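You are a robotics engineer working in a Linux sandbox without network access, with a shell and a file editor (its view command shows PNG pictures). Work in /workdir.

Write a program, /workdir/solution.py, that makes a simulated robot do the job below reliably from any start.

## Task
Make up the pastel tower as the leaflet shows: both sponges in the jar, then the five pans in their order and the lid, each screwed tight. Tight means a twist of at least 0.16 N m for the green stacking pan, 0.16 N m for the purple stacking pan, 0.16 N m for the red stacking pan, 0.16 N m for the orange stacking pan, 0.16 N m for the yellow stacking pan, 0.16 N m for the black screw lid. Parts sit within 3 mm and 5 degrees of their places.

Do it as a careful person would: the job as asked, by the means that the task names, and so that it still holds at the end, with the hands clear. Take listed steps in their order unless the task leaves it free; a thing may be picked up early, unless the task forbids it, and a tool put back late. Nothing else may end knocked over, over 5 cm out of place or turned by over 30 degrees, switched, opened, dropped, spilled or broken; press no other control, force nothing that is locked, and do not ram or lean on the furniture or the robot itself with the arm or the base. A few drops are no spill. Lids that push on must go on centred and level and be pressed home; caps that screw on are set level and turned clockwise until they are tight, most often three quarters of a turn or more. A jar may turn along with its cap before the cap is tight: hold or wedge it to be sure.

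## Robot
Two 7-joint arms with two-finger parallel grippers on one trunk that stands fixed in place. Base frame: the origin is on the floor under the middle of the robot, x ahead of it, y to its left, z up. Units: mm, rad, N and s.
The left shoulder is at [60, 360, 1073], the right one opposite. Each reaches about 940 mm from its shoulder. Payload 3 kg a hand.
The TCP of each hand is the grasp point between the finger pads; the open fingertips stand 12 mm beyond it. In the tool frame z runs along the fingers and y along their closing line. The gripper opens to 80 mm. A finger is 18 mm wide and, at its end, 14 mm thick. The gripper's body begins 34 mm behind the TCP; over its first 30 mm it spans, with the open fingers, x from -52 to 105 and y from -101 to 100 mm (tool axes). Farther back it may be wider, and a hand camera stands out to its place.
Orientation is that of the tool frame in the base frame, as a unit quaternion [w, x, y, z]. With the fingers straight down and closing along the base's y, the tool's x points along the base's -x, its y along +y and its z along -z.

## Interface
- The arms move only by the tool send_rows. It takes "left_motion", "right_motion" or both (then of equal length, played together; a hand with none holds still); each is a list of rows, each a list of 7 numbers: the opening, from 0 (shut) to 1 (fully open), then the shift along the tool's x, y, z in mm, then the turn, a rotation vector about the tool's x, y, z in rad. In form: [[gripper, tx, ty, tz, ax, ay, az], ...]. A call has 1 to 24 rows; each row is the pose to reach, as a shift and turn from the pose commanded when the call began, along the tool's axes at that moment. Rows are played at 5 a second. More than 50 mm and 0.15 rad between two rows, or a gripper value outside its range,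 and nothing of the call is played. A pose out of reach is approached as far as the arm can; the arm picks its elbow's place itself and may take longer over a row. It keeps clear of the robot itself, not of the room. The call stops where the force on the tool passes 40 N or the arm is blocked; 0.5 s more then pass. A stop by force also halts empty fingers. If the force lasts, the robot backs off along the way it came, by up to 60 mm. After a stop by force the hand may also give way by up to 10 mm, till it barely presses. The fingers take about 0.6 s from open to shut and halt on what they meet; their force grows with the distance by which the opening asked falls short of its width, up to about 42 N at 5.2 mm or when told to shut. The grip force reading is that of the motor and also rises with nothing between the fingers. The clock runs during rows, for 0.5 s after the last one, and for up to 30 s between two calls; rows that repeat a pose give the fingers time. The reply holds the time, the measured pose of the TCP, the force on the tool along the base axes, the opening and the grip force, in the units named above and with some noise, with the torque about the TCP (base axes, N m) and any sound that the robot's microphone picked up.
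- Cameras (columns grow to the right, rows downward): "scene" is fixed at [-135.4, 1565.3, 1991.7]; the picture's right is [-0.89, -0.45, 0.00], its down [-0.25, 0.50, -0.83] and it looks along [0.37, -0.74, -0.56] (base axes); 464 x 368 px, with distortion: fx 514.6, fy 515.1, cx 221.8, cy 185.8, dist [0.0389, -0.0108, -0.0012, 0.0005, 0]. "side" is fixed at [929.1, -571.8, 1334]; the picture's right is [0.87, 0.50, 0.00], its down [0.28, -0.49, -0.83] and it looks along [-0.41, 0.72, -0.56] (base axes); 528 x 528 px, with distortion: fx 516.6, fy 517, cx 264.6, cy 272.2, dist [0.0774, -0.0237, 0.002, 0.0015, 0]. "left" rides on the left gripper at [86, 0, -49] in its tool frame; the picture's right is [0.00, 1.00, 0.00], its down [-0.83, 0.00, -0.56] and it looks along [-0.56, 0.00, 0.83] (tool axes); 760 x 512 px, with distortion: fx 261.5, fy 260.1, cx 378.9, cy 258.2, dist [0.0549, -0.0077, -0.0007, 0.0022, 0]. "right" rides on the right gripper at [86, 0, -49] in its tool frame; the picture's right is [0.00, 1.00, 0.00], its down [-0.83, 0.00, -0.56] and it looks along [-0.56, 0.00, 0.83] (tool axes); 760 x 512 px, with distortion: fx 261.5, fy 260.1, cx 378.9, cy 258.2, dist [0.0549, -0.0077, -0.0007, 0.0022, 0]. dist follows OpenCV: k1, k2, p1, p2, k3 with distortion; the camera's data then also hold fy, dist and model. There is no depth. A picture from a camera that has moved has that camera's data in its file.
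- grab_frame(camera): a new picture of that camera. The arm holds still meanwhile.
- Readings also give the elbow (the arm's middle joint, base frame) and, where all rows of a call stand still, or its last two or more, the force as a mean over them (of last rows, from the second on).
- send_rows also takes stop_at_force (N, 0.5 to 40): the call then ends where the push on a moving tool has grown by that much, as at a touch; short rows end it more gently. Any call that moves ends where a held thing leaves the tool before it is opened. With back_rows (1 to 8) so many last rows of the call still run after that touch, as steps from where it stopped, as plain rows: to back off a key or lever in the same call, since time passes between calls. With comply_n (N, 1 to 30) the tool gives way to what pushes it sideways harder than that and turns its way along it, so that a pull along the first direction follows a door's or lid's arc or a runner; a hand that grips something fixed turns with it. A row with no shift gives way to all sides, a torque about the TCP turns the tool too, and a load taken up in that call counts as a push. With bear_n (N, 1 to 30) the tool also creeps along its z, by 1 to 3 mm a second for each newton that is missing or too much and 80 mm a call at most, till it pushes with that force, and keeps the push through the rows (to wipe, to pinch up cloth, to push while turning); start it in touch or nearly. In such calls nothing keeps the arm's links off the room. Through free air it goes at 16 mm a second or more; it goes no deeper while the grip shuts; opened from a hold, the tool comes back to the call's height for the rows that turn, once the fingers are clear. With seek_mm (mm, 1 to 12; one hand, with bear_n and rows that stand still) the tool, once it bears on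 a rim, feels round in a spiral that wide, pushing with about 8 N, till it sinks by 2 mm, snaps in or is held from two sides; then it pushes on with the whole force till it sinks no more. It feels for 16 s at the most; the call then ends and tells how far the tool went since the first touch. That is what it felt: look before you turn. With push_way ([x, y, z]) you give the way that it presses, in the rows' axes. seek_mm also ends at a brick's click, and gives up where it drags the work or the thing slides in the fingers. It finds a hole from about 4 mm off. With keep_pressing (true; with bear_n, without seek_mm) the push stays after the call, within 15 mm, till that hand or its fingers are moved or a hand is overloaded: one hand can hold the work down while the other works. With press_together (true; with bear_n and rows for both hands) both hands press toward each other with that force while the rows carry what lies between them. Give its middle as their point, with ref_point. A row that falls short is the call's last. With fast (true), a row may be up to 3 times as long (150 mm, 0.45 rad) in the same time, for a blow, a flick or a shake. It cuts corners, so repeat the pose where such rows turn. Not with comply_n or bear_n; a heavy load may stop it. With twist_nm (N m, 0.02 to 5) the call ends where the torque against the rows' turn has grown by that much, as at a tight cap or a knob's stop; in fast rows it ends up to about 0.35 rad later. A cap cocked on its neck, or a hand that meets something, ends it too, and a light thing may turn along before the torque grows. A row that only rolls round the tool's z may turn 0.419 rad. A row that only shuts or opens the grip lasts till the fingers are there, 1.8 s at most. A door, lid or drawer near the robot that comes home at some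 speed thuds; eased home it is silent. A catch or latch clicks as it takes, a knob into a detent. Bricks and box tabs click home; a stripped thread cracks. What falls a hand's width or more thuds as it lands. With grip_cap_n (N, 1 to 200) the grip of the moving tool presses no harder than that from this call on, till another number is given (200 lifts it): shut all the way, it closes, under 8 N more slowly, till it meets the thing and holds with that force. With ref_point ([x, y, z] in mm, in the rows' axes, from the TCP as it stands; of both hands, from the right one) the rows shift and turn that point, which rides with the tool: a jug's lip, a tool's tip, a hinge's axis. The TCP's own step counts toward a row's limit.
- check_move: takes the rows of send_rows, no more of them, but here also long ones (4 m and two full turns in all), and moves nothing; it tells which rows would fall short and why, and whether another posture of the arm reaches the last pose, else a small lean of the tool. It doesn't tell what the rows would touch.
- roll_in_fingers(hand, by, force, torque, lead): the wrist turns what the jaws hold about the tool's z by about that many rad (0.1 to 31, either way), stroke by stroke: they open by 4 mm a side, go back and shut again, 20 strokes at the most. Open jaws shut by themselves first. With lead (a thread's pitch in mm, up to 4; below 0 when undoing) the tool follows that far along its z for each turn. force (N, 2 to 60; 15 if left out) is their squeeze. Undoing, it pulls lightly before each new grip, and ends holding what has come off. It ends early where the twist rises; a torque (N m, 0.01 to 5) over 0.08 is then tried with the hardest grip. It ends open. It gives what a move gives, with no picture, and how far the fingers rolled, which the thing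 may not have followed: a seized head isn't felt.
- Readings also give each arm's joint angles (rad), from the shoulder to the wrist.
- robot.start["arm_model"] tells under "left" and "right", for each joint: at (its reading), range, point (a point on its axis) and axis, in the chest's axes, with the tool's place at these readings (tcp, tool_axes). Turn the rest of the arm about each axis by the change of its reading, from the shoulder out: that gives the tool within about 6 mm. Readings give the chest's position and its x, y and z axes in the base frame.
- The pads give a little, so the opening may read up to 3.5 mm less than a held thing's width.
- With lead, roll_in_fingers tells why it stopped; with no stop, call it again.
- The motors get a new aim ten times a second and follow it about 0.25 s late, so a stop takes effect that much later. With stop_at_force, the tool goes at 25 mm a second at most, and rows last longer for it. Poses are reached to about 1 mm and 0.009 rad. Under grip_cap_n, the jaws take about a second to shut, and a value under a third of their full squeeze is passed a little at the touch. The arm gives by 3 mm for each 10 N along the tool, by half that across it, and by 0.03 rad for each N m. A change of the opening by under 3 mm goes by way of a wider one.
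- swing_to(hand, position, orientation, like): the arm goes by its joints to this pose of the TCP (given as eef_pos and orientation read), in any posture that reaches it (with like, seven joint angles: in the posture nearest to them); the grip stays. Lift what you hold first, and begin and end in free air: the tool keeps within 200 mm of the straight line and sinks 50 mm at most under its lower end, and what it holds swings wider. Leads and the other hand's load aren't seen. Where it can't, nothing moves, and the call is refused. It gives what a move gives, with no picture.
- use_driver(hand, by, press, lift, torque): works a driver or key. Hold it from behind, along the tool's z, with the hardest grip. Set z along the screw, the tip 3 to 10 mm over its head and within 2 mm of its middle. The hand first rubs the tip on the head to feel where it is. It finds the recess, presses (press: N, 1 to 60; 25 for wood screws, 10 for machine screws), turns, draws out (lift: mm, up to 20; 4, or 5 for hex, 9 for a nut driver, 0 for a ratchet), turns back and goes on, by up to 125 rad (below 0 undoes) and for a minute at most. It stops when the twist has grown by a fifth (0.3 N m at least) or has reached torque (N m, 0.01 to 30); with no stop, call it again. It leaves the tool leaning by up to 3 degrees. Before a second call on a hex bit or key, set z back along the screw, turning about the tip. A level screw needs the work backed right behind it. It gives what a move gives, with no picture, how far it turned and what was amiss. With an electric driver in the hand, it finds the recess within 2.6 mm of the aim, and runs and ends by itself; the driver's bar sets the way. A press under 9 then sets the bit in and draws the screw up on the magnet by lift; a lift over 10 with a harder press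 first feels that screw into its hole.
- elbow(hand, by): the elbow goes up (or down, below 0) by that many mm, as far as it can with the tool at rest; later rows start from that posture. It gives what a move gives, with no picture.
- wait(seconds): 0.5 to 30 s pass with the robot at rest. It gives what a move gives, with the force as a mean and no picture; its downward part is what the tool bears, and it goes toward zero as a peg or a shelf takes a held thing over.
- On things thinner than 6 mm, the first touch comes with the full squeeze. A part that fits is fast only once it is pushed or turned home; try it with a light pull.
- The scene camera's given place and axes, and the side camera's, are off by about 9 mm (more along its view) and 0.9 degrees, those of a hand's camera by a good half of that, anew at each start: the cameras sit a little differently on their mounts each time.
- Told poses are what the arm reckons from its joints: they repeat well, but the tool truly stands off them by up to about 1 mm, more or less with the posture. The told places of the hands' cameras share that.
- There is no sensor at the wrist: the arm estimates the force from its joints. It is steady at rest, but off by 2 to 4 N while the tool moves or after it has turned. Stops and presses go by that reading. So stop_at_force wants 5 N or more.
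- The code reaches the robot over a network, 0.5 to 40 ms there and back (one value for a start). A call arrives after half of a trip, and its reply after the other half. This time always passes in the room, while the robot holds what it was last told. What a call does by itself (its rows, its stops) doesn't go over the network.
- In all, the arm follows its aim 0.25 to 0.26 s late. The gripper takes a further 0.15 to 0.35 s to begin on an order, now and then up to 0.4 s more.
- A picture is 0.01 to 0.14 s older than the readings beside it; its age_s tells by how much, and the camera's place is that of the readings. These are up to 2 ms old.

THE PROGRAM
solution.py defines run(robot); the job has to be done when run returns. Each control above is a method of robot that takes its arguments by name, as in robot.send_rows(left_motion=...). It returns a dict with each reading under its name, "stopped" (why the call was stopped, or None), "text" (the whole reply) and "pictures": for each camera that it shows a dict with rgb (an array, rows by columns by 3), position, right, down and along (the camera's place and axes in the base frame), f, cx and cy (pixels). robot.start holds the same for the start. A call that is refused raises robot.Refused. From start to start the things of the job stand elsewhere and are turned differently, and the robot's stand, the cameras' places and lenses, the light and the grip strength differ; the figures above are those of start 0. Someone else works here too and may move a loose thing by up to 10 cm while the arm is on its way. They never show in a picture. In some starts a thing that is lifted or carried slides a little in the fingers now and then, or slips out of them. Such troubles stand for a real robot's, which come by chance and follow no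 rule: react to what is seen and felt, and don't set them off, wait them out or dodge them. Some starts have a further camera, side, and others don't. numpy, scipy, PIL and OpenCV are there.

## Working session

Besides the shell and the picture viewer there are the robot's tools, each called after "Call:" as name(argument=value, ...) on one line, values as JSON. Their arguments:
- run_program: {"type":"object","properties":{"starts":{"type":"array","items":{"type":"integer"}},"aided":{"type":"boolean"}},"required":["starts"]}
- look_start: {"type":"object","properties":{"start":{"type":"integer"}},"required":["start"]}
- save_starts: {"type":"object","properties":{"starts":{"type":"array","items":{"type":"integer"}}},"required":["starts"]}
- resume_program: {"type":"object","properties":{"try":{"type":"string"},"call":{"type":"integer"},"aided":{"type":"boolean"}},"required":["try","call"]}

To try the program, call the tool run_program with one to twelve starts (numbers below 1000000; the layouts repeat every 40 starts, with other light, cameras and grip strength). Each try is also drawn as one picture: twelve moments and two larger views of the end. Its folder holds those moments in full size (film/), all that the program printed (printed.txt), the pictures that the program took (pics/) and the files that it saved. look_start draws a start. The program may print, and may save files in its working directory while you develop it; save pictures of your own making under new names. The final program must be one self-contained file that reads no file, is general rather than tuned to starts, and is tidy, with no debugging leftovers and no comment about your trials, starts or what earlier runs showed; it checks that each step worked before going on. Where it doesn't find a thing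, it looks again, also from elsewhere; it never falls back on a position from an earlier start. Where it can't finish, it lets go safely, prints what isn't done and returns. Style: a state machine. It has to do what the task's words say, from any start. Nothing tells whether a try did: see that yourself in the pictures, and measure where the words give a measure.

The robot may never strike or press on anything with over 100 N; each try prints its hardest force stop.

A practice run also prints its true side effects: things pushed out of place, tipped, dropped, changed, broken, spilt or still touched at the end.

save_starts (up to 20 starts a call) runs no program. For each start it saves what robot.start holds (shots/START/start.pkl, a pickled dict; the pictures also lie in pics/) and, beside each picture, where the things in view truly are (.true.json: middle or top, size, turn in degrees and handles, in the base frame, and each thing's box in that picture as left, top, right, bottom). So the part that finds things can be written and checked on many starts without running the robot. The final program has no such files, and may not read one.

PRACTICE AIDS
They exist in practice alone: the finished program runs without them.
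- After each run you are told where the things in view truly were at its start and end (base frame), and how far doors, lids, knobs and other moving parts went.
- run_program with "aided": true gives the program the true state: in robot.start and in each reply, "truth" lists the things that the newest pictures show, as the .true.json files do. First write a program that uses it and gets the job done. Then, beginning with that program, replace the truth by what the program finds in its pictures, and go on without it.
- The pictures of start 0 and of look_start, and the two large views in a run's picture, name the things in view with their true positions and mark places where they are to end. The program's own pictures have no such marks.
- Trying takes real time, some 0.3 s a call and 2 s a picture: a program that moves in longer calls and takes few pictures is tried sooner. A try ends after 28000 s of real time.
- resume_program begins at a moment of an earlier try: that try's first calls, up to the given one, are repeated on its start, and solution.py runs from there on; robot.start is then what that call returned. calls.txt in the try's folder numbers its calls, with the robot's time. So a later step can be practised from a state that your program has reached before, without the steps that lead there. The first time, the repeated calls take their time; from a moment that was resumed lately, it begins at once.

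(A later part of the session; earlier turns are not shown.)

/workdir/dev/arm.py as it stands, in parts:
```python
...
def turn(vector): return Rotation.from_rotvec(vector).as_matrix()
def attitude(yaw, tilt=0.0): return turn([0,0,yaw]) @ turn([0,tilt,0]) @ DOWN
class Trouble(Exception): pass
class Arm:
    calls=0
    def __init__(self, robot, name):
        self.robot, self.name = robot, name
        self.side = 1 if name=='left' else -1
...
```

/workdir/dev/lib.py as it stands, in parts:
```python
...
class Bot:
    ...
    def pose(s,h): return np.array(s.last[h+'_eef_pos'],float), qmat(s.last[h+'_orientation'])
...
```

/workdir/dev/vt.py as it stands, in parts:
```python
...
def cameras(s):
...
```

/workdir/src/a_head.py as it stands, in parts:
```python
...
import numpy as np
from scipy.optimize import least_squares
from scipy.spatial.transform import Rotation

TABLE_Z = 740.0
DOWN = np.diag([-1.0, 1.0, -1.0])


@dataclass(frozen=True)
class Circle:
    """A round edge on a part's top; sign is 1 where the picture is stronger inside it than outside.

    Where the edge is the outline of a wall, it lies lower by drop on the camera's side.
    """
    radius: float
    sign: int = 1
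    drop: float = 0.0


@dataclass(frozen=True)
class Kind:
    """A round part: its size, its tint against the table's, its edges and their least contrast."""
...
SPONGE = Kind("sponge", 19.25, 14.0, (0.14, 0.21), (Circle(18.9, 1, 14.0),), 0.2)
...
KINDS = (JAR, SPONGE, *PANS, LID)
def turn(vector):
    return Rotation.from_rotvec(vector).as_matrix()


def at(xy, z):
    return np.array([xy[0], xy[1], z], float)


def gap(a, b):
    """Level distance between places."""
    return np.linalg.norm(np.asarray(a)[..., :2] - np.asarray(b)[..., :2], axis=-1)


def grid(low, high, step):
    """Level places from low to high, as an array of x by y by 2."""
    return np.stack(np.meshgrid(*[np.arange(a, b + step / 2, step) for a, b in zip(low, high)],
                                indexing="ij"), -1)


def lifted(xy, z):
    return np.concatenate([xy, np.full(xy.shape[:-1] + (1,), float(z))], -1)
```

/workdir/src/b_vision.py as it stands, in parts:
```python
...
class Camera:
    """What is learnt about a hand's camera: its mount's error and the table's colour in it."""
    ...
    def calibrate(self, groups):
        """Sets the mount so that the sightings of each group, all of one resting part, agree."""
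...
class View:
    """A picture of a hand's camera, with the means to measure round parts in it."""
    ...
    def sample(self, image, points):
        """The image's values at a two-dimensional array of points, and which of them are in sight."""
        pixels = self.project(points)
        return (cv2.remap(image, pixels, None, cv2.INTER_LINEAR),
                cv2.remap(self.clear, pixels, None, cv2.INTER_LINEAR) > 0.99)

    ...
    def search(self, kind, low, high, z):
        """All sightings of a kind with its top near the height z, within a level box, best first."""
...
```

View /workdir/v/a.png

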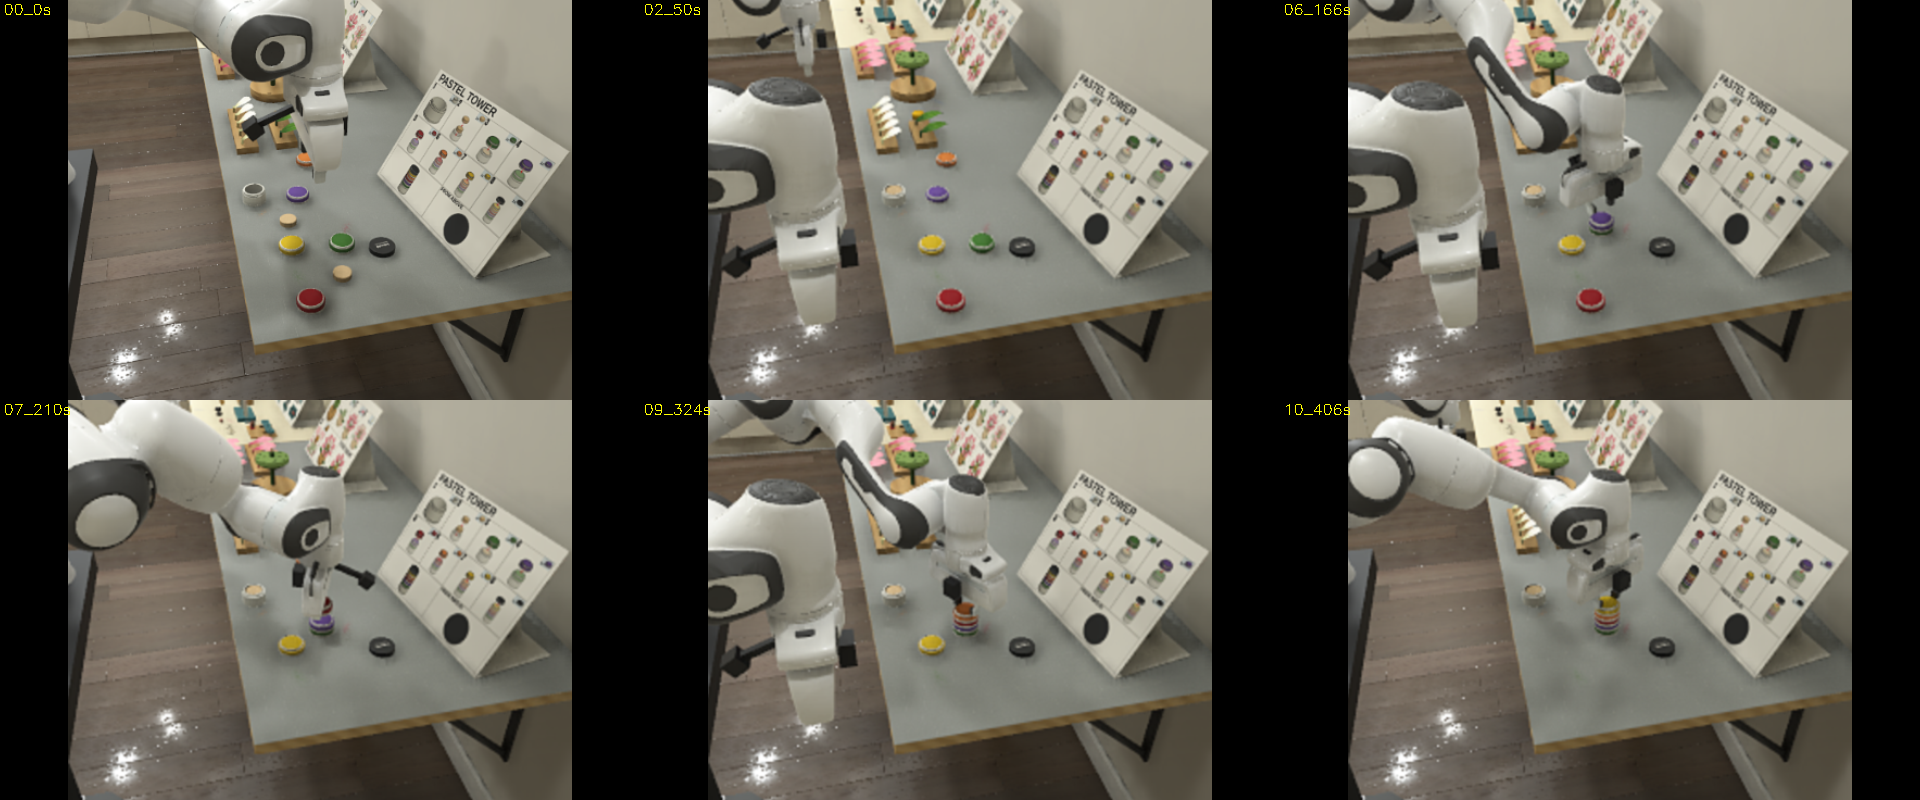

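```bash
cd /workdir; python - <<'E'
s=open('src/a_head.py').read()
s=s.replace("from scipy.optimize import","from scipy import ndimage\nfrom scipy.optimize import")
s=s.replace('''TABLE_Z = 740.0
DOWN = np.diag([-1.0, 1.0, -1.0])
''','''TABLE_Z = 740.0
AREA = np.array([[300.0, -560.0], [1080.0, 620.0]])  # the part of the room that is mapped
DOWN = np.diag([-1.0, 1.0, -1.0])                    # the tool's axes with the fingers straight down
TIP = 12.0                                           # from the TCP to the fingertips
FULL_OPENING = 80.0

JAR_FLOOR = 4.0
NECK = 5.7          # how deep a part covers the one under it
THREAD_PITCH = 2.4  # the thread runs for one turn
SEAT_PRESS = 7.0
DRIVE_PRESS = 31.0  # with this press the table holds the jar against about 0.25 N m


class Setback(Exception):
    """A step did not work out; the job goes on from a fresh look."""

''')
s=s.replace('''def at(xy, z):''','''def attitude(yaw, tilt=0.0):
    """The tool's axes; a tilt above zero swings the fingertips towards the camera's side."""
    return turn([0, 0, yaw]) @ turn([0, tilt, 0]) @ DOWN


def at(xy, z):''')
open('src/a_head.py','w').write(s)
E
cat > src/c_arm.py <<'E'
# ---------------------------------------------------------------- moving

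class Arm:
    """One arm, led by poses of position, yaw and tilt; the yaw counts on past half a turn."""

    def __init__(self, robot, name):
        self.robot, self.name = robot, name
        self.side = 1 if name == "left" else -1
        self.shoulder = np.array([60.0, 360.0 * self.side, 1073.0])
        self.reading = robot.start
        self.camera = Camera()
        self.opening = FULL_OPENING
        self.tilt = 0.0

    def read(self, key):
        return np.array(self.reading[f"{self.name}_{key}"], float)

    @property
    def position(self):
        return self.read("eef_pos")

    @property
    def axes(self):
        return Rotation.from_quat(np.roll(self.read("orientation"), -1)).as_matrix()

    @property
    def width(self):
        return float(self.read("gripper_width"))

    @property
    def yaw(self):
        closing_line = self.axes[:, 1]
        yaw = np.arctan2(-closing_line[0], closing_line[1])
        rough = self.bearing(self.position) + self.side * self.read("joint angles")[6]
        return yaw + 2 * np.pi * np.round((rough - yaw) / (2 * np.pi))

    @property
    def push(self):
        """The upward force on the tool, as a mean where the last call gave one."""
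        return self.read("mean force" if f"{self.name}_mean force" in self.reading else "ft_force")[2]

    def bearing(self, place):
        return np.arctan2(place[1] - self.shoulder[1], place[0] - self.shoulder[0])

    def yaw_range(self, place):
        """The least and greatest yaw that the last joint allows over a place."""
        return np.sort(self.bearing(place) + self.side * np.array([-3.4, 1.85]))

    def spare_reach(self, position, yaw=0.0, tilt=0.0):
        """How far the arm is from being stretched out at a pose."""
        fingers = attitude(yaw, tilt)[:, 2]
        to_shoulder = self.shoulder - (position - 207.0 * fingers)
        along = to_shoulder @ fingers
        across = np.sqrt(np.sum(to_shoulder ** 2, -1) - along ** 2)
        return 719.0 - np.hypot(along, across - 88.0)

    def send(self, rows, **options):
        """Plays rows of shift and turn with the present opening. Gives why they were stopped, if so."""
        motion = [[self.opening / FULL_OPENING, *map(float, row)] for row in rows]
        try:
            self.reading = self.robot.send_rows(**{f"{self.name}_motion": motion}, **options)
        except self.robot.Refused as refusal:
            raise Setback(f"a move was refused: {refusal}") from refusal
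        if "out of reach" in self.reading["text"] and not self.reading["stopped"]:
            raise Setback(f"the {self.name} hand fell short of its pose")
        return self.reading["stopped"]

    def play(self, rows, **options):
        """Plays rows that must run to their end."""
        stopped = self.send(rows, **options)
        if stopped:
            raise Setback(stopped)

    def follow(self, poses, step=45.0, hold=0):
        """Goes through free air by way of poses; a repeated pose keeps a corner from being cut."""
        start, start_axes = self.position, self.axes
        lean = Rotation.from_matrix(turn([0, 0, -self.yaw]) @ start_axes @ DOWN).as_rotvec()
        path = [np.array([*start, self.yaw, *lean])]
        for position, yaw, tilt in poses:
            change = np.array([*position, yaw, 0, tilt, 0]) - path[-1]
            count = max(np.linalg.norm(change[:3]) / step, np.linalg.norm(change[3:]) / 0.135, 1)
            path.extend(np.linspace(path[-1], path[-1] + change, int(np.ceil(count)) + 1)[1:])
        path = [(p[:3], turn([0, 0, p[3]]) @ turn(p[4:]) @ DOWN) for p in path[1:] + path[-1:] * hold]
        self.tilt = poses[-1][2]
        for first in range(0, len(path), 22):
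            piece = path[first:first + 22]
            self.play([[*start_axes.T @ (position - start),
                        *Rotation.from_matrix(start_axes.T @ axes).as_rotvec()]
                       for position, axes in piece])
            start, start_axes = piece[-1]

    def move(self, position, yaw=None, tilt=None, step=45.0, hold=0):
        self.follow([(position, self.yaw if yaw is None else yaw, self.tilt if tilt is None else tilt)],
                    step, hold)

    def settle(self, position, yaw=None):
        """Comes to rest exactly at a position nearby."""
        yaw = self.yaw if yaw is None else yaw
        for _ in range(3):
            self.move(position, yaw, step=20.0, hold=2)
            if gap(self.position, position) < 0.3 and abs(self.position[2] - position[2]) < 1.0:
                break

    def rise(self, height):
        self.move(self.position + [0, 0, height], step=25.0)

    def feel_down(self, z, force=6.0, step=1.5, hold=0):
        """Sinks towards a height. Tells whether the tool met something on the way."""
        way = self.axes.T @ [0, 0, z - self.position[2]]
        count = int(np.clip(np.ceil(np.linalg.norm(way) / step), 1, 20))
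        shares = [*np.arange(1, count + 1) / count, *[1.0] * hold]
        return bool(self.send([[*way * share, 0, 0, 0] for share in shares], stop_at_force=force))

    def press(self, force, unloaded):
        """Bears down with a force, and draws the tool in by as much as the load bends the arm out."""
        inward = (self.shoulder - self.position)[:2] / gap(self.shoulder, self.position)
        for _ in range(5):
            missing = force - (self.push - unloaded)
            if abs(missing) < 1.5:
                break
            depth = np.clip(0.36 * missing, -4.0, 9.0)
            way = self.axes.T @ (depth * at(0.2 * inward, -1))
            self.play([[*way * share, 0, 0, 0] for share in (0.4, 0.8, 1, 1, 1, 1, 1)])

    def twist(self, angle, pitch=0.0):
        """Turns clockwise about the fingers' axis and sinks by the pitch for each turn."""
        for part in np.full(int(np.ceil(angle / 2.8)), angle / np.ceil(angle / 2.8)):
            angles = np.linspace(0, part, int(np.ceil(part / 0.135)) + 1)[1:]
            self.play([[0, 0, pitch * a / (2 * np.pi), 0, 0, a] for a in angles])

    def grip(self, opening, force=200.0):
        self.opening = opening
        self.play([[0] * 6] * 2, grip_cap_n=force)

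    def look(self):
        picture = self.robot.grab_frame(camera=self.name)["pictures"][self.name]
        return View(picture, self.camera, self.position, self.axes, self.width)


def hand_points(opening):
    """Points on the underside of the hand in its own axes: the fingers, and all the rest."""
    fingers = [(x, side * (opening / 2 + y), z) for x in (-9, 0, 9) for side in (-1, 1)
               for y, z in ((0, TIP), (14, TIP), (16, -8), (26, -34))]
    slabs = (([-30, -101], [30, 101], 20.2, -34), ([-52, -28], [-38, 28], 14, -34),
             ([49, -21], [105, 21], 14, -34), ([-52, -28], [-38, 28], 14, -90),
             ([91, -21], [105, 21], 14, -70), ([-55, -55], [55, 55], 55, -130))
    body = [lifted(grid(low, high, step).reshape(-1, 2), z) for low, high, step, z in slabs]
    return np.array(fingers, float), np.concatenate(body)


E
cat > src/d_room.py <<'E'
# ---------------------------------------------------------------- the table and what is on it

@dataclass(eq=False)
class Part:
    """A thing of the job: a loose part, or the tower, whose kind is that of its top."""
    kind: Kind
    place: np.ndarray
    foot_z: float = TABLE_Z

    @property
    def top(self):
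        return at(self.place, self.foot_z + self.kind.height)

    def distance(self, points, swell=0.0):
        """Signed distance of points from the upright cylinder that the part fills."""
        out, above = gap(points, self.place) - self.kind.radius - swell, points[..., 2] - self.top[2]
        return np.hypot(np.maximum(out, 0), np.maximum(above, 0)) + np.minimum(np.maximum(out, above), 0)


class Table:
    """Where the table is bare, and how far any point is from the other things that stand on it."""
    STEP = 4.0
    LEVELS = 76
    CLUTTER_HEIGHT = 66.0
    BOARD_SLOPE = 2.6

    def __init__(self, views, parts):
        places = grid(*AREA, self.STEP)
        shades = []
        for view in views:
            (lightness, _), (tint, seen) = (view.sample(image, lifted(places, TABLE_Z + 1))
                                            for image in view.shades[:2])
            shades.append(np.ma.array(np.dstack([lightness, tint]), mask=np.dstack([~seen] * 3)))
        shade = np.ma.median(np.ma.stack(shades), axis=0).filled(1.0)
        lightness, colourful = shade[..., 0], np.linalg.norm(shade[..., 1:], axis=-1)
        near_part = np.min([gap(places, part.place) - part.kind.radius for part in parts], 0)
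        edges = ndimage.gaussian_gradient_magnitude(lightness, 0.8) > 0.045
        plain = (lightness + 2 * colourful < 0.3) & (lightness > -0.55) & (colourful < 0.065) & ~edges
        regions, _ = ndimage.label(ndimage.binary_opening(plain | (near_part < 14), iterations=2))
        bare = regions == np.argmax(np.bincount(regions[near_part < 40])[1:]) + 1
        specks, count = ndimage.label(~bare)
        bare |= np.isin(specks, np.flatnonzero(np.bincount(specks.ravel(), minlength=count) < 45))
        self.margin = ndimage.distance_transform_edt(np.pad(bare, 1), self.STEP)[1:-1, 1:-1]

        front, right = (np.argmax(bare.sum(axis) > 15) + 4 for axis in (1, 0))
        things = ~bare
        things[:front], things[:, :right] = False, False
        things = ndimage.binary_opening(things, iterations=2)
        pale = ndimage.binary_opening(things & (colourful < 0.08) & (lightness > 0.05), iterations=3)
        patches, _ = ndimage.label(pale)
        boards = np.isin(patches, np.flatnonzero(np.bincount(patches.ravel())[1:] > 500) + 1)
        boards = np.maximum.accumulate(ndimage.binary_dilation(boards, iterations=5), axis=0) & things
        heights = np.where(boards, np.cumsum(boards, axis=0) * self.STEP * self.BOARD_SLOPE,
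                           things * self.CLUTTER_HEIGHT)
        solid = np.arange(self.LEVELS) * self.STEP < heights[..., None]
        self.heights = heights
        self.room = (ndimage.distance_transform_edt(~solid, self.STEP)
                     - ndimage.distance_transform_edt(solid, self.STEP)).astype(np.float32)

    def look_up(self, values, points):
        cells = (points - at(AREA[0], TABLE_Z)[:values.ndim]) / self.STEP
        return ndimage.map_coordinates(values, np.moveaxis(cells, -1, 0), order=1, mode="nearest")

    def bare_around(self, places):
        """The radius of bare table, parts aside, round each place."""
        return self.look_up(self.margin, places)

    def distance(self, points):
        return self.look_up(self.room, points)


def gather(views, kind, z, low=AREA[0], high=AREA[1], spread=22.0):
    """Sightings of a kind in several views, grouped by place, the surest group first."""
    groups = []
    for sighting in (s for view in views for s in view.search(kind, low, high, z)):
        group = next((g for g in groups if gap(g[0].top, sighting.top) < spread), None)
        if group is None:
            groups.append([sighting])
        elif group[-1].view is not sighting.view:
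            group.append(sighting)
    return sorted(groups, key=lambda group: -sum(s.support ** 4 for s in group))


def middle_of(group):
    weights = [np.linalg.norm(s.top - s.view.eye) ** -4.0 for s in group]
    return np.average([s.top[:2] for s in group], 0, weights)


E
cat > dev/t5.py <<'E'
exec(open('dev/vt.py').read())
for f in ('c_arm','d_room'): exec(open(f'/workdir/src/{f}.py').read())
ims=[]
for s in range(12):
    cams,vs=cameras(s); t0=time.time()
    for h in cams:
        G=[g for k in KINDS for g in gather([v for v in vs if v.hand==h],k,TABLE_Z+k.height,(330,-520),(980,520),35)[:2 if k is SPONGE else 1]]
        cams[h].calibrate(G)
    parts=[Part(k,middle_of(g)) for k in KINDS for g in gather(vs,k,TABLE_Z+k.height,(330,-520),(980,520))[:2 if k is SPONGE else 1]]
    T=[(k,p) for v in vs for k,p,_ in v.truth]
    t1=time.time(); tb=Table(vs,parts)
    print(s,len(parts),[round(min(gap(p,q.place) for k,p in T if k is q.kind),1) for q in parts],round(t1-t0,1),round(time.time()-t1,1))
    im=np.median([v.sample(v.rgb,lifted(grid(*AREA,4),741))[0] for v in vs],0)[:,:,::-1]
    im2=np.zeros_like(im); im2[...,1]=np.clip(tb.margin*2,0,160)+60*(tb.margin>0); im2[...,2]=np.clip(tb.heights,0,200)+55*(tb.heights>0)
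    ims.append(np.hstack([im[::-1,::-1],im2[::-1,::-1]]).astype(np.uint8))
cv2.imwrite('v/a.png',np.vstack([np.hstack(ims[i:i+3]) for i in range(0,12,3)]))
E
timeout 570 python dev/t5.py
```

```text
0 9 [np.float64(1.2), np.float64(0.8), np.float64(1.2), np.float64(1.4), np.float64(1.1), np.float64(0.8), np.float64(1.3), np.float64(1.1), np.float64(1.2)] 12.7 0.7
1 9 [np.float64(0.7), np.float64(0.4), np.float64(0.7), np.float64(0.2), np.float64(0.7), np.float64(0.5), np.float64(0.4), np.float64(0.5), np.float64(0.5)] 12.3 0.7
2 9 [np.float64(0.2), np.float64(0.5), np.float64(2.6), np.float64(1.4), np.float64(0.2), np.float64(0.9), np.float64(0.8), np.float64(1.7), np.float64(0.7)] 12.8 0.8
3 9 [np.float64(0.7), np.float64(1.0), np.float64(1.0), np.float64(1.1), np.float64(0.7), np.float64(1.2), np.float64(0.9), np.float64(0.9), np.float64(1.3)] 12.9 0.7
4 9 [np.float64(0.5), np.float64(0.4), np.float64(0.6), np.float64(0.9), np.float64(0.9), np.float64(0.8), np.float64(0.6), np.float64(0.3), np.float64(0.5)] 12.4 0.7
5 9 [np.float64(0.7), np.float64(0.1), np.float64(0.1), np.float64(0.7), np.float64(0.1), np.float64(0.5), np.float64(0.8), np.float64(0.9), np.float64(0.9)] 12.0 0.7
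6 9 [np.float64(2.2), np.float64(1.0), np.float64(0.9), np.float64(0.9), np.float64(0.5), np.float64(0.8), np.float64(1.3), np.float64(1.0), np.float64(1.1)] 12.3 0.7
7 9 [np.float64(1.2), np.float64(0.9), np.float64(0.7), np.float64(1.5), np.float64(0.9), np.float64(1.2), np.float64(1.0), np.float64(0.7), np.float64(1.0)] 13.7 0.9
8 9 [np.float64(0.3), np.float64(0.8), np.float64(0.7), np.float64(1.2), np.float64(1.0), np.float64(1.2), np.float64(0.9), np.float64(1.3), np.float64(1.2)] 13.9 0.9
9 9 [np.float64(0.7), np.float64(1.6), np.float64(1.9), np.float64(1.5), np.float64(2.0), np.float64(1.4), np.float64(0.7), np.float64(0.5), np.float64(1.4)] 13.8 0.8
10 9 [np.float64(0.7), np.float64(1.2), np.float64(0.4), np.float64(0.4), np.float64(0.7), np.float64(0.4), np.float64(0.9), np.float64(1.3), np.float64(0.7)] 14.7 0.9
11 9 [np.float64(1.5), np.float64(1.7), np.float64(1.0), np.float64(1.7), np.float64(1.6), np.float64(0.8), np.float64(1.9), np.float64(1.5), np.float64(3.1)] 15.4 0.9
```

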